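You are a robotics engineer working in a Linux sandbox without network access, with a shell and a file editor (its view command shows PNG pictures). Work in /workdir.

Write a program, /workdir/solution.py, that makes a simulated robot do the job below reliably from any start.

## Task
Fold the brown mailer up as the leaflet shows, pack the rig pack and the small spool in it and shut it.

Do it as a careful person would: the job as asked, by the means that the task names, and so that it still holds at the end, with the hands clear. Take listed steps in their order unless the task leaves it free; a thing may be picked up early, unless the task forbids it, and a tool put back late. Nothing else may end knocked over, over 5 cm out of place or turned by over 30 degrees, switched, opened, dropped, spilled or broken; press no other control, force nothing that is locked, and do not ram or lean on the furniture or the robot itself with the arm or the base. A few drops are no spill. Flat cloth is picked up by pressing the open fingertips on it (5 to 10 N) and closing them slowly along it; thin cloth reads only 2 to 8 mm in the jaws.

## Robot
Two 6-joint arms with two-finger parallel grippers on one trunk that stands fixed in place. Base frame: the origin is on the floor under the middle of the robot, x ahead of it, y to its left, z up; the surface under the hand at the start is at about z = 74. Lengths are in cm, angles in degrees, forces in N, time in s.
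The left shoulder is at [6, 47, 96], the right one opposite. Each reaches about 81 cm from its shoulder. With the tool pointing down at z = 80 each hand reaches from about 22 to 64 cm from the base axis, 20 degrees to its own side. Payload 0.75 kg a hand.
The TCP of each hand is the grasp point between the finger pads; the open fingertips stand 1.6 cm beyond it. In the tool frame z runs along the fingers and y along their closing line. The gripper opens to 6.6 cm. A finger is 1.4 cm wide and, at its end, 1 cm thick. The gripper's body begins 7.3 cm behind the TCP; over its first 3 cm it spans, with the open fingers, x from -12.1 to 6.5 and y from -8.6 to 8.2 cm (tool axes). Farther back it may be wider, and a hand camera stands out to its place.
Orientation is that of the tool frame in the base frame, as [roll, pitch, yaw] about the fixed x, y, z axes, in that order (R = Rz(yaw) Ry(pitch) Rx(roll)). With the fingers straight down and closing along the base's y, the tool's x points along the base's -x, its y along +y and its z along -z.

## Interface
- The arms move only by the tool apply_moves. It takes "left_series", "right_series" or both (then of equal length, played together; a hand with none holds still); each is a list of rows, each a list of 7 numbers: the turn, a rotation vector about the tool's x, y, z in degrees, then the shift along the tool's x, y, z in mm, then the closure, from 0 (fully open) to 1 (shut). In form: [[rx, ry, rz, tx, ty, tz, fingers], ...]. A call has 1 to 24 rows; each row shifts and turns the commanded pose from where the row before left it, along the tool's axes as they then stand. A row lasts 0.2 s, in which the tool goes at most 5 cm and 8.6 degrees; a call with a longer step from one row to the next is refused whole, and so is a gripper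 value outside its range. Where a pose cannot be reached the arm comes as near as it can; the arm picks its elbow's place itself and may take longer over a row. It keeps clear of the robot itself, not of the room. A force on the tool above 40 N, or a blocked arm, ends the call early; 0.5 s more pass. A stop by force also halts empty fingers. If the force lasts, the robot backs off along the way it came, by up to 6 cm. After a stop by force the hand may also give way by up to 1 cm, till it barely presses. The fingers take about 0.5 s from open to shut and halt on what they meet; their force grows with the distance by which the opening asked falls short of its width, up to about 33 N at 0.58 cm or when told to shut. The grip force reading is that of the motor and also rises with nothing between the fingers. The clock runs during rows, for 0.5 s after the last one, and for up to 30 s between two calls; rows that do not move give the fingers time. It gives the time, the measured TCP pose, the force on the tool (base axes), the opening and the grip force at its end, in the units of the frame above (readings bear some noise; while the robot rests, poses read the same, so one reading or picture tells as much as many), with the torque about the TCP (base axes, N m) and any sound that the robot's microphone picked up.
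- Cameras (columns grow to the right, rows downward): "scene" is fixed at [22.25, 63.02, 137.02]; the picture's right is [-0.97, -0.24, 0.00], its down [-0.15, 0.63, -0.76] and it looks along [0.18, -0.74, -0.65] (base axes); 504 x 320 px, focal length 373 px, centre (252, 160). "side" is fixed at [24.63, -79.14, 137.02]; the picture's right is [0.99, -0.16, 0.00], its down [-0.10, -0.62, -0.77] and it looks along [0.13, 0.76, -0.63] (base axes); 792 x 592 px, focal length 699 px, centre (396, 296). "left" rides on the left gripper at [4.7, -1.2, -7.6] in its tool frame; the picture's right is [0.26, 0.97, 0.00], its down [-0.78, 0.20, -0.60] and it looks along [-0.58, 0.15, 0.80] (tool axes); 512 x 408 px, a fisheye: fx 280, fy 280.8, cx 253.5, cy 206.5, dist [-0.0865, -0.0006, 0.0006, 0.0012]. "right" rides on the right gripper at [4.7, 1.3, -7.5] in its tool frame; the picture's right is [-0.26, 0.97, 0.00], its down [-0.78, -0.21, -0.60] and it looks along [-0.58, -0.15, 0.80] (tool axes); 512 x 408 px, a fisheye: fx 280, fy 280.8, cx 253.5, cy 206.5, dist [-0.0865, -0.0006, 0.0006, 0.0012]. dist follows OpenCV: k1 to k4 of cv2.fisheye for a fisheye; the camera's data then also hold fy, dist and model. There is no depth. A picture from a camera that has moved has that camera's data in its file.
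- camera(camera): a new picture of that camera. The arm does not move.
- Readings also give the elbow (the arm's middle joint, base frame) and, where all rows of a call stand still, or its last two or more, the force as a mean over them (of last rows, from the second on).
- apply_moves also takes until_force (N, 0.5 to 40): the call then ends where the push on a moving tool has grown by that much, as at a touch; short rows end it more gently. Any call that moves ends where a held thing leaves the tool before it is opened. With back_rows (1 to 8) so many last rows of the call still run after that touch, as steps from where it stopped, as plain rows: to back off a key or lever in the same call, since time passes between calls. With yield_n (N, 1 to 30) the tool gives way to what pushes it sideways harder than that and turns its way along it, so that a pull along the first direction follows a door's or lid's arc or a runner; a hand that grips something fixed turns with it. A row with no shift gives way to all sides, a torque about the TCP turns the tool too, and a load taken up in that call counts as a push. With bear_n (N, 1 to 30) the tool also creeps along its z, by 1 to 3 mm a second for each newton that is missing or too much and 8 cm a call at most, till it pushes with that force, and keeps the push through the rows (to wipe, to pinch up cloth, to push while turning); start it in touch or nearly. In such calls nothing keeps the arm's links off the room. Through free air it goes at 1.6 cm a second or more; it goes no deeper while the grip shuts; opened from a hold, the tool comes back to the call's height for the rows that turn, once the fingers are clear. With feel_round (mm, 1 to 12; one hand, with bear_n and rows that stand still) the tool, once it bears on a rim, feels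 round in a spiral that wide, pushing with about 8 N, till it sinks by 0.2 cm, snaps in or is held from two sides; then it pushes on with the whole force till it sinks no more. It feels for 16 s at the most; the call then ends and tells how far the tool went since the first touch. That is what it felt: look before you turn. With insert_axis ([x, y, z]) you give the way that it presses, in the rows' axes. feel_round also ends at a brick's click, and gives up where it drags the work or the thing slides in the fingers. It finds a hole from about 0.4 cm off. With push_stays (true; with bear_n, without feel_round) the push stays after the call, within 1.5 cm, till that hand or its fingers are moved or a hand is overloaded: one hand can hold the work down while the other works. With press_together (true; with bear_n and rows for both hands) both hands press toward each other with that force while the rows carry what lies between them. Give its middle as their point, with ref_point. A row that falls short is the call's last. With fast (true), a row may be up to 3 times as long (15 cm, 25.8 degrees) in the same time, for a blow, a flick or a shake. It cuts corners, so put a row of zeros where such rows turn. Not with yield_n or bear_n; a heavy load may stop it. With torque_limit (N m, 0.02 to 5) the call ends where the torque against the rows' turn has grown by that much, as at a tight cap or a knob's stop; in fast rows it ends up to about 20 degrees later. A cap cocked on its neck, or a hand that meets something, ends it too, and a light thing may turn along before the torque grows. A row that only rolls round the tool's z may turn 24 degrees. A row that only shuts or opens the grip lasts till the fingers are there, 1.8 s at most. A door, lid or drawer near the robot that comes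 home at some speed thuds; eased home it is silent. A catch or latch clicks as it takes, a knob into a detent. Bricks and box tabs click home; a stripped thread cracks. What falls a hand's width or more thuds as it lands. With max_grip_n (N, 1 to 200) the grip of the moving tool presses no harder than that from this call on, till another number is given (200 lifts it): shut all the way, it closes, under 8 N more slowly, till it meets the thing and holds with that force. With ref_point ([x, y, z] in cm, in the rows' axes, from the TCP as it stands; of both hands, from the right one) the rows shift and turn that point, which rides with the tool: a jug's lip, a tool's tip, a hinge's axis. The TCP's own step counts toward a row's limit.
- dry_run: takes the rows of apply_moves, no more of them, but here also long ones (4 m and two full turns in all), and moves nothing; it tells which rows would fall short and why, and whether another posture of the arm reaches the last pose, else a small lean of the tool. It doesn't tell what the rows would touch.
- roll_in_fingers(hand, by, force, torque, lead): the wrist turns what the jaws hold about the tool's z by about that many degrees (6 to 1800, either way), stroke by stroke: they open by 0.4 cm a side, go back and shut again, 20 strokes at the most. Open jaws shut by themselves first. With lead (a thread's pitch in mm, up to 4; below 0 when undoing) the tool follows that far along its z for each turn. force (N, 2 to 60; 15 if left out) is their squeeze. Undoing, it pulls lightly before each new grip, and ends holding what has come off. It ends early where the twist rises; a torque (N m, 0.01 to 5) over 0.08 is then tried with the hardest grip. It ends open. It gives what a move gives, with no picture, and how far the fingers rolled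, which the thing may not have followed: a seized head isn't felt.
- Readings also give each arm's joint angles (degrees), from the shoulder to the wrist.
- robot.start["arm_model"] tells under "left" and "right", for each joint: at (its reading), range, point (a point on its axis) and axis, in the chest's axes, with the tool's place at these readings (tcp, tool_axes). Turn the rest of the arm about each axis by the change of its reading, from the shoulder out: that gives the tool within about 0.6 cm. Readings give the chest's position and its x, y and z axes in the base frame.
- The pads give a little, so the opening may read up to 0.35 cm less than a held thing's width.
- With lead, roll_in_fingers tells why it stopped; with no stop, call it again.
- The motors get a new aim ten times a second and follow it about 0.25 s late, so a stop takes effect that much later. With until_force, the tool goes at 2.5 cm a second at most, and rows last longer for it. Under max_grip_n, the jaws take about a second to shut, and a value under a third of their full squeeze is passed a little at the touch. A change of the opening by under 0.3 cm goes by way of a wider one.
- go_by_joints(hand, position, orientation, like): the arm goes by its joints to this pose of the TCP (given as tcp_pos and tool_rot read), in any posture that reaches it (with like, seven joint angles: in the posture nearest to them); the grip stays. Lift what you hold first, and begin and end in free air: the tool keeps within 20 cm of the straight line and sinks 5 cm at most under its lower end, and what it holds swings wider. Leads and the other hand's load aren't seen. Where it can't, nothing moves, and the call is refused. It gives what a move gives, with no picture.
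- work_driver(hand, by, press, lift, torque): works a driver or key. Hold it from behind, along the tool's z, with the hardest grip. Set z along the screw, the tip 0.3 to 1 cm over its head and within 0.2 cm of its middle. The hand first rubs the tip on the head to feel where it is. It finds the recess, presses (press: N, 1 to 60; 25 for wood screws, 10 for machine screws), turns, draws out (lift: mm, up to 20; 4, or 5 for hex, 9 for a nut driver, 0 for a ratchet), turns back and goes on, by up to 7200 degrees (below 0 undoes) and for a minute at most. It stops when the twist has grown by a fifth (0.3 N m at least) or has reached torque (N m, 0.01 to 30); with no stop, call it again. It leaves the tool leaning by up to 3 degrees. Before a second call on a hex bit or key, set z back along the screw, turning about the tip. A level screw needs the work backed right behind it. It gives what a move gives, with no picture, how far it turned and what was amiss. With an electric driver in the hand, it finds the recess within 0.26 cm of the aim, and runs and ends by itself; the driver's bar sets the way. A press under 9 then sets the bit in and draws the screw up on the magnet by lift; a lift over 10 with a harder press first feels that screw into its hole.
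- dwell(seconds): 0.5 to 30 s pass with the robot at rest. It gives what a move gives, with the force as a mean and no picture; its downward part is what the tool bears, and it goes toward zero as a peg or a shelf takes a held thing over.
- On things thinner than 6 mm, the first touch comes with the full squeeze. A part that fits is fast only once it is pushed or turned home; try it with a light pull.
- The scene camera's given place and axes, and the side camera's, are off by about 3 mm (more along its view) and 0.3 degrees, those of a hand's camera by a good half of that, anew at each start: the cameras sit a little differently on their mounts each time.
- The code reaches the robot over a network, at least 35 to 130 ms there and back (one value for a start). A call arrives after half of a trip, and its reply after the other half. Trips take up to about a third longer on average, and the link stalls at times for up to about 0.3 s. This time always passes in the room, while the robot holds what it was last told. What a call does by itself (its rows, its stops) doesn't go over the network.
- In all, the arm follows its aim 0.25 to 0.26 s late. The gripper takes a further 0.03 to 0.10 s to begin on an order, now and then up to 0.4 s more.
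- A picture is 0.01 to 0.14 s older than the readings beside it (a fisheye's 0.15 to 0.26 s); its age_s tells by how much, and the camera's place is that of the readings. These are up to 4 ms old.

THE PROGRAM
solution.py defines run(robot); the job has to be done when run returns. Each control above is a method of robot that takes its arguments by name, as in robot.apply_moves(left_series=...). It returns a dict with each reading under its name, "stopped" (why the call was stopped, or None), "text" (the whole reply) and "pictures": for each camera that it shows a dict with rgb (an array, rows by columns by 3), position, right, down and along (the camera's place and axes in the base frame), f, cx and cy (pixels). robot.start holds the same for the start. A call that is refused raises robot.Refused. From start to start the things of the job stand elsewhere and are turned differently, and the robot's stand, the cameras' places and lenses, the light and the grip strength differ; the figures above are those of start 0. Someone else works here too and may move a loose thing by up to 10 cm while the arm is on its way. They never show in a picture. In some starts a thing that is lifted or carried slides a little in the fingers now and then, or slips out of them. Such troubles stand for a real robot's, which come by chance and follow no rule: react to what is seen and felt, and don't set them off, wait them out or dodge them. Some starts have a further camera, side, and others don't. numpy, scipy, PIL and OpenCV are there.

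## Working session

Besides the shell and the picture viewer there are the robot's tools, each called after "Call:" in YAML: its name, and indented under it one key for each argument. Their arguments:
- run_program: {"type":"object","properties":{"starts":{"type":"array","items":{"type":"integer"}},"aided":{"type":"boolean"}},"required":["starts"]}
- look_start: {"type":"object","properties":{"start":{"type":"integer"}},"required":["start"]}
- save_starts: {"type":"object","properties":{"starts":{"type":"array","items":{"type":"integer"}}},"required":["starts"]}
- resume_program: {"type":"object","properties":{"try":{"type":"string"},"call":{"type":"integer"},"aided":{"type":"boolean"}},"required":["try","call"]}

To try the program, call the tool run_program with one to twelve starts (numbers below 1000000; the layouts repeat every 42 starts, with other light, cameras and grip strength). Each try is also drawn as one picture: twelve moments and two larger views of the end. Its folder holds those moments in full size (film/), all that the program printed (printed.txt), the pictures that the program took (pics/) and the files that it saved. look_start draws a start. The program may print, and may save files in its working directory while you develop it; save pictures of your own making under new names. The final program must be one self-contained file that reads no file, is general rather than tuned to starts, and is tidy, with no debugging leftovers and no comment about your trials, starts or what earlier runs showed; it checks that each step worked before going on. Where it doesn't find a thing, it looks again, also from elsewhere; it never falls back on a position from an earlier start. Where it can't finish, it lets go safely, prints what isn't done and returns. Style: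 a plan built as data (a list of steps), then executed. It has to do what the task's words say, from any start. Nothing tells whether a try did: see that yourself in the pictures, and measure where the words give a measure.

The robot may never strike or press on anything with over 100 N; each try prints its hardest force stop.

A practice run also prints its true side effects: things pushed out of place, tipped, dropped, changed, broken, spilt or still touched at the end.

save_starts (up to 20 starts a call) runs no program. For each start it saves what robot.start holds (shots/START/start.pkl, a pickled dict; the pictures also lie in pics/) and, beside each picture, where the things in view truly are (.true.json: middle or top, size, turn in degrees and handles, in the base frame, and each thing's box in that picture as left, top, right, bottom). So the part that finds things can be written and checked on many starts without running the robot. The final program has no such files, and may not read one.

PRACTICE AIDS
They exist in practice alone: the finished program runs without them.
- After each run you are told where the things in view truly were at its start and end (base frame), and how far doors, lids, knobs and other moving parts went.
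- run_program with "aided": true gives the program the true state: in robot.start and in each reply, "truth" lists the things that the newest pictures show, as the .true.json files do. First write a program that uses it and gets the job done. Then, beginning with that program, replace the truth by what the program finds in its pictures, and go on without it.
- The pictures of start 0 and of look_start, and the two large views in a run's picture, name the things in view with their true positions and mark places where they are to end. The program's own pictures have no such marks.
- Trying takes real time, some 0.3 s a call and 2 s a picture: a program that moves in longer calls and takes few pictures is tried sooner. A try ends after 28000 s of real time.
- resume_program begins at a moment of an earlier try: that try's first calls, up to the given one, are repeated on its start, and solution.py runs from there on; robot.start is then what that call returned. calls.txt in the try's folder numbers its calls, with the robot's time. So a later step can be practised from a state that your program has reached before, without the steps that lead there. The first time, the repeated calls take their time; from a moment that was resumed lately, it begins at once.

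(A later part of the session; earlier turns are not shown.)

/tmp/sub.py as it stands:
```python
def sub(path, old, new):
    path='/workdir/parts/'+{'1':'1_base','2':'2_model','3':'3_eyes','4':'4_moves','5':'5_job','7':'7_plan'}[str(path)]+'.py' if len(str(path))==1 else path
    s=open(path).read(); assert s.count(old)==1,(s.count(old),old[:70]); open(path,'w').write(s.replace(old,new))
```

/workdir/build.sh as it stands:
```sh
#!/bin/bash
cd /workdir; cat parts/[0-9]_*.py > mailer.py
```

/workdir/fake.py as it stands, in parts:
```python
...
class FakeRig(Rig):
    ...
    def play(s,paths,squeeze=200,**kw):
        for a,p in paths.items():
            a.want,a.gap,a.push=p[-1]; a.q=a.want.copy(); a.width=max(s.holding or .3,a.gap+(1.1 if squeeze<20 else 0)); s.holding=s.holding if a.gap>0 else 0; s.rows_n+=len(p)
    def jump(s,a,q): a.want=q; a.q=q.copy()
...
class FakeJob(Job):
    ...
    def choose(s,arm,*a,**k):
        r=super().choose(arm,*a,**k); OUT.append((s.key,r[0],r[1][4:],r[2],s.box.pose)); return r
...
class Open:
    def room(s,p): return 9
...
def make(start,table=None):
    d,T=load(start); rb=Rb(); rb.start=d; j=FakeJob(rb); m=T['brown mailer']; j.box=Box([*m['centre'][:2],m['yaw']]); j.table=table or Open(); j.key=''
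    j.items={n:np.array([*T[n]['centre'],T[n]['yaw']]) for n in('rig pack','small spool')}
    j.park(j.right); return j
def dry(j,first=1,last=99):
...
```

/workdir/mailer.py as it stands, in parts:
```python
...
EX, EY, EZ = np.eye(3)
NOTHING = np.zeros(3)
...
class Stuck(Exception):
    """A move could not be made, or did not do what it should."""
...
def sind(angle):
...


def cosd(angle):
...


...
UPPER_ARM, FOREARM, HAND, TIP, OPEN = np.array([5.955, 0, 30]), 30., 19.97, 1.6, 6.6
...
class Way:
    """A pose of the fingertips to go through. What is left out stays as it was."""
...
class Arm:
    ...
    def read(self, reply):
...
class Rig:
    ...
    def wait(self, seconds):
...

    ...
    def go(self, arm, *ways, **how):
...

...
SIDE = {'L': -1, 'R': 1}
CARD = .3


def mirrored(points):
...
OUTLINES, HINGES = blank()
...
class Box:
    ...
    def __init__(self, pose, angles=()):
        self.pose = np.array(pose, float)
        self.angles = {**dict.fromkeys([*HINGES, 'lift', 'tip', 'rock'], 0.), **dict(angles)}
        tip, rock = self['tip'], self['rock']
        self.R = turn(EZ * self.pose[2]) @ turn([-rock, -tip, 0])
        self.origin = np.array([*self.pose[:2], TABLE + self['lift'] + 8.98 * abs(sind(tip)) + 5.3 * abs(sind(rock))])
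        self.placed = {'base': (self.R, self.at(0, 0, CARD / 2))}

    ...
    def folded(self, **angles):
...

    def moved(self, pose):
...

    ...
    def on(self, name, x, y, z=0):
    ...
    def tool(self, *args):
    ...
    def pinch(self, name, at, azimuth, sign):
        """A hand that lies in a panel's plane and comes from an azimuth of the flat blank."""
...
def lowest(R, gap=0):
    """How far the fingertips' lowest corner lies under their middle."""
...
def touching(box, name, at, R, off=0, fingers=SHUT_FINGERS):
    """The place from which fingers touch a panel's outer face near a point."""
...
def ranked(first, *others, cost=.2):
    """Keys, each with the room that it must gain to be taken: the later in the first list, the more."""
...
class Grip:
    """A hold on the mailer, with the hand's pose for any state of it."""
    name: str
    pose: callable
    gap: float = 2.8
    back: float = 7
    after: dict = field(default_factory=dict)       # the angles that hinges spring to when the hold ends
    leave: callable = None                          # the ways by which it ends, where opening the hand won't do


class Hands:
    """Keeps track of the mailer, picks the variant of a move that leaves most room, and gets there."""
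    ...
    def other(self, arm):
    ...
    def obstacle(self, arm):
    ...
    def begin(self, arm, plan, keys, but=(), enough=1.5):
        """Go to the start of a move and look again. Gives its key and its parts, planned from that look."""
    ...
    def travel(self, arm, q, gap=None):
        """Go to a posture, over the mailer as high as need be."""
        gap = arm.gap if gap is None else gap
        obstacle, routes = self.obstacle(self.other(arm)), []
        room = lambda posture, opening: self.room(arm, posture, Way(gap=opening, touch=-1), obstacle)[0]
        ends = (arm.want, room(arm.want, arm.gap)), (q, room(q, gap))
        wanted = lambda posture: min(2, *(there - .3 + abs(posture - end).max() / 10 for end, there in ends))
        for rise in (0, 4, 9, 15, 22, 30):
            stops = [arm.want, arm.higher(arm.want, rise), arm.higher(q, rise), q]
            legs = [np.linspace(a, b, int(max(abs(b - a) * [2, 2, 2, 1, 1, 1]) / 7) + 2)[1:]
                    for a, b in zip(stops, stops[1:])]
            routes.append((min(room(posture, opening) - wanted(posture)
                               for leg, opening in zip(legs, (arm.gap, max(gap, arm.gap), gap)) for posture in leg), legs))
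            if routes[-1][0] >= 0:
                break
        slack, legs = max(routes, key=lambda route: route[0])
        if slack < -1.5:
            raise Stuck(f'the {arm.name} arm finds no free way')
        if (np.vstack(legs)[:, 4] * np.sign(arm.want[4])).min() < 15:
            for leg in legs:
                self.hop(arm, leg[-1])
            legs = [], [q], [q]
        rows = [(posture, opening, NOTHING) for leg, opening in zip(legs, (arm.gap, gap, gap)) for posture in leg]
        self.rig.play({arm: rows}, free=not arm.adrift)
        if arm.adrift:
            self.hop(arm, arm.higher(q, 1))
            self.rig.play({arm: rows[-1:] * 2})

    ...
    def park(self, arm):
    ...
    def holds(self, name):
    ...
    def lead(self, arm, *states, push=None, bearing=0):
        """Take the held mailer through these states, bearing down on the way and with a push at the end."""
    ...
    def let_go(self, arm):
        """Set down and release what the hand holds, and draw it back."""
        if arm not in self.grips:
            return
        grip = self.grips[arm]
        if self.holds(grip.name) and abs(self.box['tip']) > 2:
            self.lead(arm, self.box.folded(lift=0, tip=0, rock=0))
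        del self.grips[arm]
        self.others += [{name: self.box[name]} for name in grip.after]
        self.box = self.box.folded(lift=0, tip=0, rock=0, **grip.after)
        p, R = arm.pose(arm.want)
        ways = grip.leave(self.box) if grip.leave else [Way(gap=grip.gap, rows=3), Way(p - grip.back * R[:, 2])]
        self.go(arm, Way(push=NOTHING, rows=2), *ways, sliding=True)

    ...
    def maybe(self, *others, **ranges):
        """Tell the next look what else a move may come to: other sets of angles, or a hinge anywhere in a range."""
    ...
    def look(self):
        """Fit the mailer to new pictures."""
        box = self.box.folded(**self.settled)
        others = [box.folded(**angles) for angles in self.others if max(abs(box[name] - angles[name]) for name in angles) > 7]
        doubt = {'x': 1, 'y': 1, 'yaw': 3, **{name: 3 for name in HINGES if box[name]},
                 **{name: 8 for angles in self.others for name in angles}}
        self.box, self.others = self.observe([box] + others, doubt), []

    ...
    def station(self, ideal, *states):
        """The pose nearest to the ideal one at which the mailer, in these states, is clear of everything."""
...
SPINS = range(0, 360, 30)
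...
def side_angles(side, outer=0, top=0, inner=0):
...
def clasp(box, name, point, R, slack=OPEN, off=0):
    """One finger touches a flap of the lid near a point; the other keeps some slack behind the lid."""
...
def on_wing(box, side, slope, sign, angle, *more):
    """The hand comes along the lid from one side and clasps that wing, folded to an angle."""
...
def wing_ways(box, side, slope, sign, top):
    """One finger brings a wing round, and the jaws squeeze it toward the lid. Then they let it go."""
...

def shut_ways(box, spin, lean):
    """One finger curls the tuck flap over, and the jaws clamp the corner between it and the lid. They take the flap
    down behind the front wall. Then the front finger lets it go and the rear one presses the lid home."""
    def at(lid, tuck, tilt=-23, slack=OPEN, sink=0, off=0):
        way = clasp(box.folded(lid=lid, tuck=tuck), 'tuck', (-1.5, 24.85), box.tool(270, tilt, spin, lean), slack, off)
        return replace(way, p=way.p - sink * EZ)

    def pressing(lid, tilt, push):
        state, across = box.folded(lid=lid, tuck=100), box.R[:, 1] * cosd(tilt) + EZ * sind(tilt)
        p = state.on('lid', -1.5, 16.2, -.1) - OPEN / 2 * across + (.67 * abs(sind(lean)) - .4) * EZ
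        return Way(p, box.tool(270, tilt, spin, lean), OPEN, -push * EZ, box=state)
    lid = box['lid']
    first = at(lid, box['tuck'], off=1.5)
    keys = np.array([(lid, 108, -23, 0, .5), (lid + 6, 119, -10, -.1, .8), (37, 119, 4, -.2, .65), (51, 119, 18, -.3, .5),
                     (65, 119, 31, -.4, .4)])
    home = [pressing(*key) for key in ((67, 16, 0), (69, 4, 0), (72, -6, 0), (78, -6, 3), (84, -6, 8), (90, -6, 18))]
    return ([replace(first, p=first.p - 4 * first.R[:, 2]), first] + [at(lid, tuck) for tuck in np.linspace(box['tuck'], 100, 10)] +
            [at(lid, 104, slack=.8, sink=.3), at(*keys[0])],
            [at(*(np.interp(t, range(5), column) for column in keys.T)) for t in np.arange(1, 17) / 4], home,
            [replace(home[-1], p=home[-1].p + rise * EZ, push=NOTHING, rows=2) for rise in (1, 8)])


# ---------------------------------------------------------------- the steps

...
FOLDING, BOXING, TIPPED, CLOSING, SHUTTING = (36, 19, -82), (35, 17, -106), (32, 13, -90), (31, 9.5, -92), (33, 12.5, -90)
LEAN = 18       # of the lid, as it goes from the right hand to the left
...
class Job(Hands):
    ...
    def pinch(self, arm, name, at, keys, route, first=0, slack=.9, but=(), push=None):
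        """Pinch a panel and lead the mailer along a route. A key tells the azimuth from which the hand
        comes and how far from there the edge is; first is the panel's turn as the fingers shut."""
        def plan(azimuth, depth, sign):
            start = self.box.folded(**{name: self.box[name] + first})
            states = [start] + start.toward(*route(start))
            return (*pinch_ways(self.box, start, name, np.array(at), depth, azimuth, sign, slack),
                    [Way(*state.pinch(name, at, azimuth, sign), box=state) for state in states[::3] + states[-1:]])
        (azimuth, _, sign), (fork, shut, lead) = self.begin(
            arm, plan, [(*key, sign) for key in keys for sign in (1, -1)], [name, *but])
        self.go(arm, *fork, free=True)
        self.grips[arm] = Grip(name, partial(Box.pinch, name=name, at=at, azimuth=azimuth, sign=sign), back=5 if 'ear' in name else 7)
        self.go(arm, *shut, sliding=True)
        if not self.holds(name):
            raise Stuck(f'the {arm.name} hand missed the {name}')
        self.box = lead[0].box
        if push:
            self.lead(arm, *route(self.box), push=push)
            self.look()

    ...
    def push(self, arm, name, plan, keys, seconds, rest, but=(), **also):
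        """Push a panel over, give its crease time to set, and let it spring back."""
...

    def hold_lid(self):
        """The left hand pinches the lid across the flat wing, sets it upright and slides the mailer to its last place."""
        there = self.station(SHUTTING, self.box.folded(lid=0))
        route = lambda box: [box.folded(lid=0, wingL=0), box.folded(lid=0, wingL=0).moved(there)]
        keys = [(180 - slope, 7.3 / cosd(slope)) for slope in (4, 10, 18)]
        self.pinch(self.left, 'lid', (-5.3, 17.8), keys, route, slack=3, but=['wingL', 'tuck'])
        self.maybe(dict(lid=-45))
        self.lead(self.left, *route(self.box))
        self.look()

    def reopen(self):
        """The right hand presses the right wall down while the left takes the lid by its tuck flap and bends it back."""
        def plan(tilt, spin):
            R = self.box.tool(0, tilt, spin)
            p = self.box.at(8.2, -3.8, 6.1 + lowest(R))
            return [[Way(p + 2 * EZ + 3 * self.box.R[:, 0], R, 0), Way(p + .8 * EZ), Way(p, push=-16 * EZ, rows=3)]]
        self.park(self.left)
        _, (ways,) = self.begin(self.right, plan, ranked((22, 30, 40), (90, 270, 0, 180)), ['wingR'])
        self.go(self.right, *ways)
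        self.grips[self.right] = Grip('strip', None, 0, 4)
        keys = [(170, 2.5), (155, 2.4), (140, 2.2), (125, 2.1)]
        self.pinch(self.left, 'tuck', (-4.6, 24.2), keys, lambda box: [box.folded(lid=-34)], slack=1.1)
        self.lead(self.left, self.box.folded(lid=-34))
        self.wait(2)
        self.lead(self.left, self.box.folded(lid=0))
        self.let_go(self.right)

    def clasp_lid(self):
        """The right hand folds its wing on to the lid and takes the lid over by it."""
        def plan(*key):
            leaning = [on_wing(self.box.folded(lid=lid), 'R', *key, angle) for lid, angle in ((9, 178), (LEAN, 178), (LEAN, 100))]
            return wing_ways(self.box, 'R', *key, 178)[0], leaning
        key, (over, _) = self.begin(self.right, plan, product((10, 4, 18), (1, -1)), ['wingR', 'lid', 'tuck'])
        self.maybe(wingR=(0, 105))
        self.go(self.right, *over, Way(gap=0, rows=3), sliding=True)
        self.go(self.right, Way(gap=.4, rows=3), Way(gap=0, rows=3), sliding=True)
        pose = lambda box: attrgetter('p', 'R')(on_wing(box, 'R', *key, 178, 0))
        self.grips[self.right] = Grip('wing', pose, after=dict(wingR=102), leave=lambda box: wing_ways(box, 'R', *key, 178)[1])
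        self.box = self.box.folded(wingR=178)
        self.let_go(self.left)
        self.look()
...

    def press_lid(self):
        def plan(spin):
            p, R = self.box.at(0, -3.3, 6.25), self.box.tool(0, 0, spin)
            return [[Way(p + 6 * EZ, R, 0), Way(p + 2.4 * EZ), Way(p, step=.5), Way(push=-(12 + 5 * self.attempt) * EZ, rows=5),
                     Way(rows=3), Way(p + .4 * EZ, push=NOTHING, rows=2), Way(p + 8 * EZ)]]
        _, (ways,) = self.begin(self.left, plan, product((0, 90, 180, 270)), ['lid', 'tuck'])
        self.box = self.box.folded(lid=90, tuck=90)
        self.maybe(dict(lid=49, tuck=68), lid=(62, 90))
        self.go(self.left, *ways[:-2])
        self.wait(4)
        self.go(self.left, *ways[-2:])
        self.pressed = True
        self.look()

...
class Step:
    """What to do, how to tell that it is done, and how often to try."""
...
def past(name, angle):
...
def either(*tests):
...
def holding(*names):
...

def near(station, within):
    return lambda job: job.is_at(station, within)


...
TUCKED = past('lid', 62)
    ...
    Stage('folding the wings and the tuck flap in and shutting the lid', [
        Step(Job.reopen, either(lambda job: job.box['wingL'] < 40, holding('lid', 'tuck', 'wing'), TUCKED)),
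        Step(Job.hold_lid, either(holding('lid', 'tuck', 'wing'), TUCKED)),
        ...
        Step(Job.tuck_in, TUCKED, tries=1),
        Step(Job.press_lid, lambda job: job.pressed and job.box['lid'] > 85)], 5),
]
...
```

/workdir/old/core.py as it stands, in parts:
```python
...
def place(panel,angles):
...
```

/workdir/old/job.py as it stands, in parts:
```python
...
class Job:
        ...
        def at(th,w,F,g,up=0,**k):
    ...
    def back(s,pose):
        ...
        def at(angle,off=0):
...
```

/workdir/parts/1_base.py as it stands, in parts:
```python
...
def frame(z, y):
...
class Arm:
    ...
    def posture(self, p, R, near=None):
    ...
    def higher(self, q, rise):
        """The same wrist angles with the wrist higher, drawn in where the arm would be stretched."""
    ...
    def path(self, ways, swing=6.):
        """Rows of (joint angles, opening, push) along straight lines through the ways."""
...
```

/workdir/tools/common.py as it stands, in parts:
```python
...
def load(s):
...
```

```bash
cd /workdir && cat > /tmp/r.py <<'E'
import sys; sys.path.insert(0,'/workdir')
from fake import *
tables=pickle.load(open('/workdir/ck/tables.pkl','rb')); s=0
j=make(s,None); j.park(j.left)
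base=dict(front=85,back=87,wingR=103,wingL=95,tuck=60,**{k:v for S in 'LR' for k,v in {**side_angles(S,90,92,87),'front_ear'+S:89,'back_ear'+S:89}.items()})
for pose in eval(sys.argv[1]):
    out=[]
    j.box=Box(pose,dict(base,lid=18,tuck=110))
    for X in (0,2,4):
      for z in (4.2,):
        def plan(az,tilt,spin):
            R=j.box.tool(az,tilt,spin); p=j.box.at(X,6.7,z)
            return [[Way(p+3*j.box.R[:,1],R,0),Way(p,touch=1.5)]]
        r=j.choose(j.right,plan,list(product((12,18,25),(50,60,70,78),SPINS))); out.append('%d: %.1f %s %s'%(X,r[0],r[1][4:9],r[2]))
    print(pose,' | '.join(out))
E
OMP_NUM_THREADS=1 python /tmp/r.py "[(33,12.5,-90),(33,10,-90),(33,12.5,-96),(32,11,-96),(34,14,-96),(33,12.5,-102),(32,11,-102),(34,14,-102),(31,9,-92)]"
cat > /tmp/t.py <<'E'
import sys; sys.path.insert(0,'/workdir')
from fake import *
tables=pickle.load(open('/workdir/ck/tables.pkl','rb'))
base=dict(front=85,back=87,**{k:v for S in 'LR' for k,v in {**side_angles(S,90,92,87),'front_ear'+S:89,'back_ear'+S:89}.items()})
for s in range(42):
    j=make(s,tables[s]); b=Box((0,0,0),base)
    print(s,[tuple(int(v) for v in np.round(j.station(st,b)-st)) for st in eval(sys.argv[1])],end='; ')
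E
OMP_NUM_THREADS=1 python /tmp/t.py "[(31,9,-96),(31,6,-96)]"
```

```text
(33, 12.5, -90) 0: -99.0 joint None | 2: -0.8 maile (12, 50, 180) | 4: 0.1 maile (18, 60, 270)
(33, 10, -90) 0: -0.8 maile (12, 50, 180) | 2: 0.1 maile (18, 60, 270) | 4: 0.4 joint (25, 50, 180)
(33, 12.5, -96) 0: -0.2 maile (18, 60, 0) | 2: 0.2 maile (18, 70, 270) | 4: 0.5 maile (25, 60, 180)
(32, 11, -96) 0: 0.2 maile (18, 70, 270) | 2: 0.5 maile (25, 60, 180) | 4: 0.5 maile (25, 60, 180)
(34, 14, -96) 0: -99.0 joint None | 2: -0.8 maile (12, 50, 180) | 4: 0.1 joint (18, 70, 270)
(33, 12.5, -102) 0: 0.4 joint (25, 60, 0) | 2: 0.5 maile (25, 60, 180) | 4: 0.5 maile (25, 60, 180)
(32, 11, -102) 0: 0.5 maile (25, 60, 0) | 2: 0.5 maile (25, 60, 180) | 4: 0.5 maile (25, 60, 180)
(34, 14, -102) 0: -0.2 maile (18, 60, 0) | 2: 0.4 joint (25, 50, 180) | 4: 0.5 maile (25, 60, 180)
(31, 9, -92) 0: 0.1 joint (25, 60, 180) | 2: 0.5 maile (25, 60, 180) | 4: 0.5 maile (25, 60, 180)
0 [(0, 0, 0), (0, 0, 0)]; 1 [(0, 0, 0), (0, 0, 0)]; 2 [(0, 0, 0), (0, 0, 0)]; 3 [(0, 0, 0), (0, 0, 0)]; 4 [(0, 0, 0), (0, 0, 0)]; 5 [(0, 0, 0), (0, 1, 0)]; 6 [(0, 0, 0), (0, 0, 0)]; 7 [(0, 0, 0), (0, 0, 0)]; 8 [(0, 0, 0), (0, 0, 0)]; 9 [(0, 0, 0), (0, 0, 0)]; 10 [(0, 0, 0), (0, 0, 0)]; 11 [(0, 0, 0), (0, 0, 0)]; 12 [(0, 0, 0), (0, 0, 0)]; 13 [(0, 0, 0), (0, 0, 0)]; 14 [(0, 0, 0), (0, 0, 0)]; 15 [(3, 0, 8), (3, 0, 8)]; 16 [(0, 0, 0), (0, 0, 0)]; 17 [(0, 0, 0), (0, 0, 0)]; 18 [(0, 0, 0), (0, 0, 0)]; 19 [(0, 0, 0), (0, 0, 0)]; 20 [(0, 0, 0), (0, 0, 0)]; 21 [(0, 0, 0), (0, 0, 0)]; 22 [(0, 0, 0), (0, 0, 0)]; 23 [(0, 0, 0), (0, 0, 0)]; 24 [(0, 0, 0), (0, 0, 0)]; 25 [(0, 0, 0), (0, 0, 0)]; 26 [(0, 0, 0), (0, 0, 0)]; 27 [(0, 0, 0), (0, 0, 0)]; 28 [(0, 0, 0), (0, 0, 0)]; 29 [(0, 0, 0), (0, 0, 0)]; 30 [(0, 0, 0), (0, 0, 0)]; 31 [(0, 0, 0), (0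, 0, 0)]; 32 [(0, 0, 0), (0, 0, 0)]; 33 [(0, 3, 8), (0, 6, 8)]; 34 [(0, 0, 0), (0, 0, 0)]; 35 [(0, 0, 0), (0, 0, 0)]; 36 [(0, 0, 0), (0, 0, 0)]; 37 [(0, 0, 0), (0, 0, 0)]; 38 [(0, 0, 0), (0, 0, 0)]; 39 [(0, 0, 0), (0, 0, 0)]; 40 [(0, 0, 0), (1, 1, -4)]; 41 [(0, 0, 0), (-1, 2, -4)]; 
```

```bash
cd /workdir && grep -n "TILT[3-9]\|TILT[1-9][0-9]\|LOST\|RESCUE" runs/08[45]*/log.txt | cut -c1-150; sed -n 228,308p parts/3_eyes.py; sed -n 368,390p parts/3_eyes.py
```

```text
runs/084_start42/log.txt:82:    @311 32.0,13.2,-90 tip=10 TILT9 
runs/084_start42/log.txt:83:    @318  beR=89 TILT9 
runs/084_start42/log.txt:86:    @323  beR=86 TILT9 
runs/084_start42/log.txt:87:    @330  beR=89 feR=84 TILT9 
runs/084_start42/log.txt:118:    RESCUE
runs/084_start42/log.txt:150:    @492 38.5,16.2,-105 wR=104  <LOST>
runs/084_start42/log.txt:151:    RESCUE
runs/084_start44/log.txt:75:    @283 32.1,13.0,-90 tip=10 TILT10 <tL-7>
runs/084_start44/log.txt:76:    @290  beR=87 TILT10 <tL-6>
runs/084_start44/log.txt:79:    @302  feR=86 wR=28 TILT10 <tL-6 feR-12>
runs/084_start44/log.txt:82:    @307   TILT10 <feR-13>
runs/084_start44/log.txt:83:    @314  front=85 feR=99 TILT10 <beR-7 feR-30>
runs/084_start44/log.txt:84:    RESCUE
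runs/084_start44/log.txt:144:    @482 42.7,15.2,-83 lid=36 tuck=-2 TILT5 <LOST>
runs/084_start44/log.txt:145:    RESCUE
runs/084_start49/log.txt:75:    @287 31.9,13.3,-90 tip=10 TILT9 
runs/084_start49/log.txt:76:    @294  beR=88 TILT9 
runs/084_start49/log.txt:79:    @306  feR=80 TILT9 
runs/084_start49/log.txt:116:    @410 33.5,14.4,-94 front=84 lid=10 TILT3 <wL+14 wR-8 lid+8>
runs/084_start53/log.txt:67:    @252 32.0,13.1,-90 tip=10 TILT9 
runs/084_start53/log.txt:68:    @259  beR=86 TILT9 <tL-5>
runs/084_start53/log.txt:71:    @264  beR=81 wR=22 TILT9 
runs/084_start53/log.txt:72:    @271  beR=86 feR=78 TILT9 <beR-8>
runs/084_start53/log.txt:75:    @276   TILT9 <beR-7>
runs/084_start53/log.txt:76:    @283  feR=84 TILT9 <beR-8>
runs/084_start53/log.txt:85:    @303 32.4,13.0,-90 beR=82 wR=27 tip=10 TILT10 
runs/084_start53/log.txt:128:    @416 33.7,14.9,-96 lid=12 TILT4 <tL-7 wR-10>
runs/085_start43/log.txt:88:    @322 31.8,13.0,-90 lid=-50 tip=10 TILT9 
runs/085_start43/log.txt:89:    @329  back=92 beR=90 TILT9 <tL-7>
runs/085_start43/log.txt:92:    @334  lid=-47 TILT9 
runs/085_start43/log.txt:93:    @341  feR=84 TILT9 
runs/085_start46/log.txt:74:    @276 31.6,12.7,-91 tip=10 TILT10 
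runs/085_start46/log.txt:75:    @283  beR=92 TILT10 
runs/085_start46/log.txt:78:    @295  feR=78 TILT11 
runs/085_start46/log.txt:81:    @307  feR=85 TILT11 
runs/085_start46/log.txt:114:    @403 34.2,13.6,-94 lid=-3 wL=79 TILT3 
runs/085_start46/log.txt:117:    @415  wL=100 TILT4 
runs/085_start48/log.txt:72:    @263 31.9,13.2,-90 tip=10 TILT9 
runs/085_start48/log.txt:73:    @270  beR=85 TILT9 
runs/085_start48/log.txt:76:    @275  beR=81 wR=22 TILT9 
runs/085_start48/log.txt:77:    @282  beR=85 feR=77 TILT9 <feR-7 beR-6>
runs/085_start48/log.txt:80:    @287   TILT9 <feR-9 beR-6>
runs/085_start48/log.txt:81:    @294  feR=88 TILT9 <beR-5>
runs/085_start48/log.txt:84:    @301  beR=80 TILT9 
runs/085_start48/log.txt:111:    @378  wR=-21 TILT3 <wR+42>
runs/085_start48/log.txt:112:    RESCUE
runs/085_start48/log.txt:115:    @385 32.6,12.9,-91 lid=-2 wL=-4 wR=172 TILT7 <LOST>
runs/085_start48/log.txt:116:    RESCUE
runs/085_start48/log.txt:119:    @390  front=84 lid=-6 TILT10 <LOST>
runs/085_start48/log.txt:120:    RESCUE
runs/085_start48/log.txt:121:    @397 34.0,13.4,-96 front=87 wL=98 TILT12 <LOST>
runs/085_start48/log.txt:122:    RESCUE
runs/085_start48/log.txt:125:    @404 35.1,14.5,-102 front=84 lid=10 TILT7 <[-0.2  0.4 -0.6]>
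runs/085_start50/log.txt:97:    @353 31.8,13.2,-90 tip=10 TILT10 
runs/085_start50/log.txt:98:    @360  beR=88 TILT10 
runs/085_start50/log.txt:101:    @365  beR=86 wR=23 TILT10 
runs/085_start50/log.txt:102:    @372  beR=88 feR=79 TILT10 <feR+5 beR-6>
runs/085_start50/log.txt:105:    @378  beR=82 TILT10 
runs/085_start50/log.txt:135:    RESCUE
    def good(self):
        return self.right > 25 and self.right > 1.5 * self.wrong


POSE = ['x', 'y', 'yaw']


def changed(box, names, change):
    change = dict(zip(names, change))
    return Box(box.pose + [change.pop(name, 0) for name in POSE],
               {**box.angles, **{name: box[name] + by for name, by in change.items()}})


def slopes(box, names, panel, points):
    """How points of the mailer move with each of the named quantities."""
    out, local = [], (points - box.origin) @ box.R
    for name in names:
        if name in HINGES:
            parent, at, (dx, dy) = HINGES[name]
            axis = np.radians(box.panel(parent)[0] @ [dy, -dx, 0])
            out.append(np.cross(axis, points - box.on(parent, *at)) * TURNS_WITH[name][panel, None])
        else:
            near = changed(box, [name], [.01])
            out.append((local @ near.R.T + near.origin - points) / .01)
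    return np.reshape(out, (len(names), len(points), 3))


def fit(box, views, doubt, view_doubts, reaches):
    """Bring the mailer's edges onto those in the views. The doubts tell what may change, and how far."""
    names, places = list(doubt), [view.place for view in views]
    prior = 1 / np.concatenate([list(doubt.values()), *view_doubts])**2
    x, now = np.zeros(len(prior)), box
    blocks = [slice(len(names) + 6 * i, len(names) + 6 * i + 6) for i in range(len(views))]
    for reach in reaches:
        found = [view.edges(now, reach) for view in views]
        for _ in range(3):
            information, pull, (R, shift) = np.diag(prior), -prior * x, now.frames
            for view, edges, block in zip(views, found, blocks):
                points = np.einsum('nij,nj->ni', R[edges.panel], edges.flat) + shift[edges.panel]
                normal = edges.normal @ view.place.axes.T
                miss = (normal * (points - view.place.position)).sum(1)
                J = np.zeros((len(miss), len(x)))
                J[:, :len(names)] = (slopes(now, names, edges.panel, points) * normal).sum(-1).T
                J[:, block] = -np.c_[normal, np.radians(np.cross(points - view.place.pivot, normal))]
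                spread = np.maximum(edges.spread, reach / 7)
                weight = .3 * edges.found / spread**2 / (1 + (miss / spread / 1.8)**2)
                information, pull = information + J.T * weight @ J, pull - J.T @ (weight * miss)
            x += np.linalg.solve(information, pull)
            now = changed(box, names, x)
            for view, place, block in zip(views, places, blocks):
                view.place = place.off(x[block])
    tally = sum(view.edges(now, .45).tally() for view in views)
    result = Fit(now, [view.place for view in views], np.linalg.inv(information), tally[0] - prior @ x**2 / 2, *tally[1:])
    for view, place in zip(views, places):
        view.place = place
    return result


def search(box, views, span, swing, count=3):
    """The poses near the given one at which the mailer best covers brown and only brown."""
    flat = Box((0, 0, 0), box.angles)
    R, shift = flat.frames
    inward = np.cross(EZ, EDGE_WAY)
    inside, around = ((np.einsum('nij,nj->ni', R[EDGE_PANEL], EDGE_POINT + off * inward) + shift[EDGE_PANEL])[::5]
                      for off in (1, -2))
    around = around[(around[:, 2] < TABLE + .5) & (np.array([flat.distance(p[None]) for p in around]) > 1.5)]
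    points, sign = np.vstack([inside, around]), np.r_[np.ones(len(inside)), -np.ones(len(around))]
    points = points - TABLE * EZ
    reach, layers = span + 29, np.arange(int(points[:, 2].max()) + 2)
    steps = np.arange(-reach, reach + 1)
    grid = np.stack(np.meshgrid(box.pose[0] + steps, box.pose[1] + steps, TABLE + layers, indexing='ij'), -1)
    evidence = np.lib.stride_tricks.sliding_window_view(sum(view.coarse_at(view.evidence, grid) for view in views),
                                                        (2 * span + 1,) * 2, (0, 1))
    yaws = box.pose[2] + np.arange(-swing, swing + .1, 4)
    cells = [np.rint(points @ turn(EZ * yaw).T + [29, 29, 0]).astype(int) for yaw in yaws]
    scores = np.array([np.tensordot(sign, evidence[tuple(cell.T)], 1) for cell in cells])
    peaks = np.argwhere(scores == ndimage.maximum_filter(scores, 7))
    best = sorted(peaks, key=lambda i: -scores[tuple(i)])[:count]
    return [box.moved([box.pose[0] + x - span, box.pose[1] + y - span, yaws[yaw]]) for yaw, x, y in best]


            own[:] = part
        return Box(blank.pose + x[:3])

    @staticmethod
    def best_of(states, views, doubt):
        """The state that fits best. The first one is the expected one and gets a head start."""
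        doubts = [[.2, .2, .2, .5, .5, .5] if view.camera.arm else [.15] * 6 for view in views]
        first = fit(states[0], views, doubt, doubts, (1.6, 1, .6, .4))
        first.score += 4
        others = [fit(state.moved(first.box.pose if first.good else state.pose), views, doubt, doubts, (1, .6, .4))
                  for state in states[1:]]
        return max([first] + others, key=lambda found: found.score)

    def track(self, states, views, doubt):
        """The same; if that leaves many edges unexplained, the mailer is also sought farther off."""
        fits = [self.best_of(states, views, doubt)]
        if fits[0].right < 3 * fits[0].wrong + 20:
            fits += [self.best_of([state.moved(guess.pose) for state in states], views, {**doubt, 'x': 2, 'y': 2, 'yaw': 5})
                     for guess in search(states[0], views, 13, 40)]
        return max(fits, key=lambda found: found.score)


class Table:
```

```bash
cd /workdir && for s in 42 44; do sed -n '/^hold_lid/,/^reopen/p' runs/084_start$s/log.txt | grep -v "^    =" | cut -c1-130; done;  for s in 46 48; do sed -n '/^hold_lid/,$p' runs/085_start$s/log.txt | grep -v "^    =" | cut -c1-130; done
```

```text
hold_lid c391
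    170,7.41,1 
    @394    <iR+5>
    @401 32.5,12.5,-90 front=87 lid=0  
clasp_lid c404
    18,-1 
    ~r w0.76/9 F6,-4,2 wR=172 tR=93 tL=93 beR=89 back=84 iR=87 oR=90 iL=87 oL=90
    @413 33.3,13.1,-92 wR=172  <tR-5 wR-172 lid+8>
    RESCUE
fold_wing c416
    18,1 
    @418  front=84  
    @425  front=87 lid=-3 wL=93  
tuck_in c428
    ~r w0.71/6 F-2,2,-1 wL=93 lid=14 beL=89
    90,12 
    @432 33.8,14.1,-95 front=84 lid=14 TILT1 
    stop 438 row 15 (left hand): left the tool
    ~l w4.00/9 F-5,0,21 tuck=97 lid=62 front=89 wR=103 feL=89
    stop 441 row 10 (left hand): 41 N 
    ~l w6.58/1 F-1,0,7 tuck=75 lid=37
    STUCK 
    @442 36.4,13.3,-99 front=89 back=90 lid=37 tuck=75 iR=88 wR=103  
reopen c445
hold_lid c376
    170,7.41,1 
    @386 32.8,12.4,-90 lid=0  
clasp_lid c389
    18,1 
    @394   TILT1 <tL-5>
    ~r w0.71/9 F8,-3,2 wR=172 tR=93 beR=89 tL=93 back=84 iR=86 oR=90 iL=87 oL=90
    @400 33.0,13.2,-91 wR=172  <tL-7 tR-5>
fold_wing c403
    18,1 
    @405    <tL-6>
    @412  lid=-3 wL=93  <tL-6>
tuck_in c415
    ~r w0.63/9 F-2,1,-1 wL=93 lid=15 beL=89
    90,12 
    @419 32.7,14.3,-93 lid=14 TILT1 <tL-6>
    @429 36.1,14.2,-93 back=89 lid=54 tuck=21 wR=103  
reopen c432
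hold_lid c368
    170,7.41,1 
    @371 31.0,10.5,-91 tR=92 iR=88  
    @378 33.2,12.5,-90 lid=0 TILT1 
clasp_lid c381
    18,-1 
    ~r w0.75/6 F8,-3,2 wR=172 tR=91 beR=89 tL=90 back=84 iR=88 oR=89 iL=89 feR=89
    ~r w0.67/20 F0,2,-1 
    @391 33.6,13.1,-91 wR=172 TILT1 
fold_wing c394
    18,1 
    @403 34.2,13.6,-94 lid=-3 wL=79 TILT3 
fold_wing c406
    18,1 
    @415  wL=100 TILT4 
tuck_in c418
    90,12 
    @422 34.5,14.7,-97 lid=18 TILT2 
    seen [ 34.4  14.9 -96.5] lid 19 tuck 0 back 84
    stop 435 row 4 (left hand): left the tool
    @445 36.5,14.8,-96 back=90 lid=52 tuck=46 wR=103  <oL+9>
FAILED folding the wings and the tuck flap in and shutting the lid
end call 448 t=676 real=1721/1607
hold_lid c360
    170,7.41,1 
    @363  tR=92 iR=88  <back+9 lid-10>
    @370 31.8,12.2,-90 front=87 lid=6 TILT1 
clasp_lid c373
    18,1 
    @378  wR=-21 TILT3 <wR+42>
    RESCUE
    ~r w0.69/9 F9,-4,2 wR=172 lid=5 tR=91 beR=89 tL=91 iR=88 oR=90 beL=89 back=84 iL=89
    ~r w0.61/26 F6,0,-4 
    @385 32.6,12.9,-91 lid=-2 wL=-4 wR=172 TILT7 <LOST>
    RESCUE
fold_wing c388
    18,1 
    @390  front=84 lid=-6 TILT10 <LOST>
    RESCUE
    @397 34.0,13.4,-96 front=87 wL=98 TILT12 <LOST>
    RESCUE
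tuck_in c400
    90,12 
    @404 35.1,14.5,-102 front=84 lid=10 TILT7 <[-0.2  0.4 -0.6]>
     -99.0 joints
    STUCK the left arm has no room for the joints
    @409 34.2,15.2,-107 lid=-4 wR=104  
FAILED folding the wings and the tuck flap in and shutting the lid
end call 412 t=689 real=1738/1558
```

```bash
cd /workdir && cp mailer.py /tmp/mailer_085.py && cat > /tmp/e.py <<'E'
from sub import sub
import re
p='parts/5_job.py'; s=open(p).read()
a=s.index('def shut_ways('); b=s.index('# ---------------------------------------------------------------- the steps')
s=s[:a]+'''def on_corner(box, spin, lean, lid, tuck, tilt=-23, slack=OPEN, sink=0, off=0):
    """The hand comes from above and clasps the corner between the lid and the tuck flap."""
    way = clasp(box.folded(lid=lid, tuck=tuck), 'tuck', (0, 24.75), box.tool(270, tilt, spin, lean), slack, off)
    return replace(way, p=way.p + sink * way.R[:, 2])


def curl_ways(box, spin, lean):
    """One finger curls the tuck flap over, and the other comes to rest on the lid."""
    at = partial(on_corner, box, spin, lean, box['lid'])
    first = at(box['tuck'], off=1.5)
    return ([replace(first, p=first.p - 4 * first.R[:, 2]), first] + [at(tuck) for tuck in np.linspace(box['tuck'], 100, 10)] +
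            [at(104, slack=.8, sink=.3), at(108, slack=0, sink=.4)])


def shut_ways(box, spin, lean):
    """The jaws squeeze the corner and take the tuck flap down behind the front wall. Then the front finger
    lets it go while the rear one presses the lid home. The lid's slope counts from the vertical."""
    upright, tight = 90 - box['back'], 3.8

    def pressing(slope, tilt, gap, push):
        state, across = box.folded(lid=upright + slope, tuck=100), box.R[:, 1] * cosd(tilt) + EZ * sind(tilt)
        p = state.on('lid', 0, 16.8, -CARD / 2) - max(gap, 4.2) / 2 * across + .67 * abs(sind(lean)) * EZ
        return Way(p, box.tool(270, tilt, spin, lean), gap, -push * EZ, box=state)
    down = [replace(on_corner(box, spin, lean, upright + slope, 116, slope - 32, 0, .4), gap=tight)
            for slope in np.linspace(box['lid'] - upright, 64, 12)]
    home = [pressing(*key) for key in ((69, 24, tight, 1), (72, 14, tight, 2), (77, 3, 4.9, 3), (83, -6, 5.6, 4), (89, -6, 5.6, 11))]
    return ([replace(down[0], rows=6)] + down[1:] + home,
            [replace(home[-1], p=home[-1].p + rise * EZ, push=NOTHING, rows=2) for rise in (1, 8)])


def prop_ways(box, along, azimuth, tilt, spin):
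    """The shut fingertips come to stand against the back wall."""
    R = box.tool(azimuth, tilt, spin)
    clear, against = (touching(box, 'back', (along, 9.2), R, off) for off in (2, -.15))
    return [[Way(clear - 3 * R[:, 2], R, 0), Way(clear), Way(against, step=.8, rows=3)]]


'''+s[b:]
a=s.index('    def hold_lid(self):'); b=s.index('    def press_lid(self):')
s=s[:a]+'''    def hold_lid(self):
        """The left hand pinches the lid across the flat wing, sets it upright and slides the mailer to its last place."""
        self.park(self.right)
        there = self.station(SHUTTING, self.box.folded(lid=0))
        route = lambda box: [box.folded(lid=0, wingL=0), box.folded(lid=0, wingL=0).moved(there)]
        keys = [(180 - slope, 7.3 / cosd(slope)) for slope in (4, 10, 18)]
        self.pinch(self.left, 'lid', (-5.3, 17.8), keys, route, slack=3, but=['wingL', 'tuck'])
        self.maybe(dict(lid=-45))
        self.lead(self.left, *route(self.box))
        self.look()

    def hold_down(self):
        """Where that wing is already folded, the left hand presses the left wall down instead."""
        def plan(tilt, spin):
            R = self.box.tool(180, tilt, spin)
            p = self.box.at(-8.2, -3.8, 6.1 + lowest(R))
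            return [[Way(p + 2 * EZ - 3 * self.box.R[:, 0], R, 0), Way(p + .8 * EZ), Way(p, push=-16 * EZ, rows=3)]]
        self.park(self.right)
        _, (ways,) = self.begin(self.left, plan, ranked((22, 30, 40), (90, 270, 0, 180)), ['wingL'])
        self.go(self.left, *ways)
        self.grips[self.left] = Grip('strip', None, 0, 5)

    def clasp_lid(self):
        """The right hand folds its wing on to the lid and takes the lid over by it. A lid that has been shut before is bent back."""
        def plan(*key):
            leaning = [on_wing(self.box.folded(lid=lid), 'R', *key, angle) for lid, angle in ((0, 178), (LEAN, 178), (LEAN, 100))]
            return wing_ways(self.box, 'R', *key, 178)[0], leaning
        arm = self.right
        key, (over, _) = self.begin(arm, plan, product((10, 4, 18, 26), (1, -1)), ['wingR', 'lid', 'tuck'])
        self.maybe(wingR=(0, 105))
        self.go(arm, *over, Way(gap=0, rows=3), sliding=True)
        self.go(arm, Way(gap=.4, rows=3), Way(gap=0, rows=3), sliding=True)
        pose = lambda box: attrgetter('p', 'R')(on_wing(box, 'R', *key, 178, 0))
        self.grips[arm] = Grip('wing', pose, after=dict(wingR=102), leave=lambda box: wing_ways(box, 'R', *key, 178)[1])
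        if not .45 < arm.width < 1.3:
            raise Stuck('the right wing got away')
        self.box, self.others = self.box.folded(wingR=174), []
        if self.box['lid'] > LEAN:
            self.lead(arm, self.box.folded(lid=-12), bearing=3)
            self.wait(2)
        self.let_go(self.left)
        self.set_lid(2)

    def set_lid(self, angle):
        """The right hand takes the lid to an angle and the mailer to its place, and keeps it down on the table."""
        there = self.station(SHUTTING, self.box.folded(lid=0))
        self.lead(self.right, self.box.moved(there).folded(lid=angle, **LEVEL), push=5, bearing=2)
        self.look()

    def fold_wing(self):
        top = 162 + 5 * self.attempt
        self.push(self.left, 'wingL', lambda *key: wing_ways(self.box, 'L', *key, top), product((10, 4, 18), (1, -1)), 3, 93,
                  but=['lid', 'tuck'])

    def curl_tuck(self):
        """The left hand folds the tuck flap and takes the lid over by its corner."""
        self.set_lid(LEAN)
        plan = lambda *key: (curl_ways(self.box, *key), *shut_ways(self.box, *key))
        key, (curl, _, _) = self.begin(self.left, plan, product((90, 270), (0, 12, -12)), ['tuck', 'lid', 'wingR'])
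        self.maybe(tuck=(0, 66))
        self.go(self.left, *curl, sliding=True)
        self.grips[self.left] = Grip('corner', None, OPEN, 6, dict(tuck=60), key=key)
        self.box = self.box.folded(tuck=108)
        self.let_go(self.right)
        self.look()

    def prop(self):
        """The right hand stands behind the mailer, which would slide away as the corner is squeezed."""
        keys = ranked((1, 2.5, 4), (18, 25), (50, 60, 70), SPINS, cost=.15)
        _, (ways,) = self.begin(self.right, lambda *key: prop_ways(self.box, *key), keys, ['back'], 1)
        self.go(self.right, *ways)
        self.grips[self.right] = Grip('prop', None, 0, 6)

    def tuck_in(self):
        """The left hand shuts the lid, with the tuck flap inside the front wall."""
        shut, leave = shut_ways(self.box, *self.grips.pop(self.left).key)
        self.maybe(*(dict(lid=lid, tuck=64) for lid in (0, 15, 32, 49)), dict(lid=49, tuck=36), dict(lid=73, tuck=100))
        self.box = self.box.folded(lid=88, tuck=90)
        self.go(self.left, *shut, squeeze=8, sliding=True)
        self.wait(4)
        self.go(self.left, *leave, sliding=True)
        self.park(self.right)
        self.look()

'''+s[b:]
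open(p,'w').write(s)
sub(5,"back=5 if 'ear' in name else 7)","back=max(depth + 2, 5))")
sub(5,"(azimuth, _, sign), (fork, shut, lead)","(azimuth, depth, sign), (fork, shut, lead)")
sub(4,"""    leave: callable = None                          # the ways by which it ends, where opening the hand won't do
""","""    leave: callable = None                          # the ways by which it ends, where opening the hand won't do
    key: tuple = ()                                 # the variant of the move that made it
""")
sub(4,"""        wanted = lambda posture: min(2, *(""","""        flips = min(q[4] * np.sign(arm.want[4]), abs(arm.want[4])) < 15
        wanted = lambda posture: min(2 + 3 * flips, *(""")
sub(4,"if slack < -1.5:","if slack < -1.5 - 3 * flips:")
sub(4,"self.lead(arm, self.box.folded(lift=0, tip=0, rock=0))","self.lead(arm, self.box.folded(**LEVEL))")
sub(4,"self.box = self.box.folded(lift=0, tip=0, rock=0, **grip.after)","self.box = self.box.folded(**LEVEL, **grip.after)")
sub(4,"if self.holds(grip.name) and abs(self.box['tip']) > 2:","if self.holds(grip.name) and abs(self.box['tip']) > 5:")
sub(4,"""                 **{name: 8 for angles in self.others for name in angles}}
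""","""                 **{name: 8 for angles in self.others for name in angles},
                 **({'tip': 2, 'rock': 3} if self.holds('wing') else {})}
""")
sub(2,"CARD = .3\n","CARD = .3\nLEVEL = dict(lift=0., tip=0., rock=0.)\n")
sub(2,"{**dict.fromkeys([*HINGES, 'lift', 'tip', 'rock'], 0.), **dict(angles)}","{**dict.fromkeys(HINGES, 0.), **LEVEL, **dict(angles)}")
sub(7,"""def near(station""","""def touching_at(*names):
    return lambda job: any(grip.name in names for grip in job.grips.values())


def near(station""")
a=open('parts/7_plan.py').read()
i=a.index("        Step(Job.reopen"); k=a.index("        Step(Job.press_lid")
a=a[:i]+"""        Step(Job.hold_lid, either(past('wingL', 40), holding('lid', 'wing'))),
        Step(Job.hold_down, either(touching_at('lid', 'strip', 'wing'), TUCKED)),
        Step(Job.clasp_lid, either(holding('wing'), TUCKED), tries=1),
        Step(Job.fold_wing, either(past('wingL', 84), TUCKED), tries=3),
        Step(Job.curl_tuck, past('tuck', 85) if False else either(past('tuck', 88), TUCKED), tries=1),
        Step(Job.prop, either(touching_at('prop'), TUCKED), tries=1),
        Step(Job.tuck_in, TUCKED, tries=1),
""".replace("past('tuck', 85) if False else ","")+a[k:]
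open('parts/7_plan.py','w').write(a)
E
PYTHONPATH=tools python /tmp/e.py && ./build.sh
OMP_NUM_THREADS=1 python tools/lid.py 0 "(32,9,-96)" "(32,7,-96)" "(31,9,-92)" "(33,10,-102)" 2>&1 | cut -c1-700
```

```text
(32,9,-96) clasp_lid: the right wing got away at [ 32.   9. -96.] [ 32.   9. -96.]
prop: the right arm finds no free way at [ 32.   9. -96.] hold_lid 1.5 joi 170,7,1; clasp_lid 1.5 joi 18,-1; fold_wing 1.2 joi 18,1; curl_tuck 0.3 oth 90,12; prop 1.0 joi 1,25,60,210
(32,7,-96) clasp_lid: the right wing got away at [ 32.   7. -96.] [ 32.   7. -96.]
prop: the right arm finds no free way at [ 32.   7. -96.] hold_lid 1.5 joi 170,7,1; clasp_lid 1.5 joi 18,-1; fold_wing 1.2 joi 18,1; curl_tuck 0.3 oth 90,12; prop 1.0 joi 1,25,60,210
(31,9,-92) clasp_lid: the right wing got away at [ 31.   9. -92.] [ 31.   9. -92.]
prop: the right arm finds no free way at [ 31.   9. -92.] hold_lid 1.5 joi 170,7,1; clasp_lid 1.5 joi 18,-1; fold_wing 1.2 joi 18,1; curl_tuck 0.3 oth 90,12; prop 0.9 mai 1,25,50,120
(33,10,-102) clasp_lid: the right wing got away at [  33.   10. -102.] [  33.   10. -102.]
prop: the right arm finds no free way at [  33.   10. -102.] hold_lid 1.5 joi 170,7,1; clasp_lid 1.5 joi 18,-1; fold_wing 1.2 joi 18,1; curl_tuck 0.3 oth 90,12; prop 1.0 joi 1,25,60,210
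```

```bash
cd /workdir && sed -i 's/a.width=max(s.holding or .3,/a.width=max(s.holding or .5,/' fake.py && cat > /tmp/d.py <<'E'
import sys; sys.path.insert(0,'/workdir')
from fake import *
tables=pickle.load(open('/workdir/ck/tables.pkl','rb')); s=0
mailer.SHUTTING=eval(sys.argv[1])
j=make(s,tables[s]); j.box=Box((31.3,10,-92),dict(front=85,back=85,lid=-47,wingR=20,**{k:v for S in 'LR' for k,v in {**side_angles(S,90,92,87),'front_ear'+S:89,'back_ear'+S:89}.items()}))
j.travel(j.left,j.left.posture(np.array([41,40,102.]),frame(-EZ,EY)))
tr=Hands.travel
def travel(self,arm,q,gap=None):
    if self.key=='prop':
        print('from',arm.want,'to',q); ob=self.obstacle(self.other(arm))
        for rise in (0,4,9):
            st=[arm.want, arm.higher(arm.want, rise), arm.higher(q, rise), q]
            print(rise,[('%.1f'%r[0],r[1][4:7]) for a,b in zip(st,st[1:]) for x in np.linspace(a,b,7) for r in [self.room(arm,x,Way(gap=6.6,touch=-1),ob)]])
    return tr(self,arm,q,gap)
Hands.travel=travel
print(dry(j,len(PLAN)-1))
E
OMP_NUM_THREADS=1 python /tmp/d.py "(32,9,-96)"
```

```text
from [ 44.   29.6 121.7 133.7  50.6   7.7] to [ 39.4  57.9  65.9  73.1  58.  -28.4]
0 [('4.2', 'mai'), ('4.2', 'mai'), ('4.2', 'mai'), ('4.2', 'mai'), ('4.2', 'mai'), ('4.2', 'mai'), ('4.2', 'mai'), ('4.2', 'mai'), ('1.9', 'mai'), ('-0.5', 'mai'), ('-0.8', 'mai'), ('-0.8', 'mai'), ('1.2', 'oth'), ('1.8', 'tab'), ('1.8', 'tab'), ('1.8', 'tab'), ('1.8', 'tab'), ('1.8', 'tab'), ('1.8', 'tab'), ('1.8', 'tab'), ('1.8', 'tab')]
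4 [('4.2', 'mai'), ('4.1', 'mai'), ('3.8', 'mai'), ('3.8', 'mai'), ('3.9', 'mai'), ('3.6', 'oth'), ('2.8', 'oth'), ('2.8', 'oth'), ('0.6', 'oth'), ('-0.8', 'mai'), ('-0.9', 'oth'), ('-0.5', 'oth'), ('-0.5', 'oth'), ('0.5', 'oth'), ('0.5', 'oth'), ('0.9', 'oth'), ('1.3', 'oth'), ('1.7', 'oth'), ('2.1', 'oth'), ('2.4', 'oth'), ('1.8', 'tab')]
9 [('4.2', 'mai'), ('3.7', 'mai'), ('3.8', 'mai'), ('1.9', 'oth'), ('0.6', 'oth'), ('0.3', 'oth'), ('0.5', 'oth'), ('0.5', 'oth'), ('-0.5', 'oth'), ('-1.0', 'oth'), ('-0.7', 'oth'), ('-1.1', 'oth'), ('-1.0', 'oth'), ('-0.6', 'oth'), ('-0.6', 'oth'), ('-0.8', 'oth'), ('-0.1', 'oth'), ('0.4', 'oth'), ('1.1', 'oth'), ('2.0', 'oth'), ('1.8', 'tab')]
prop: the right arm finds no free way at [ 32.   9. -96.]
```

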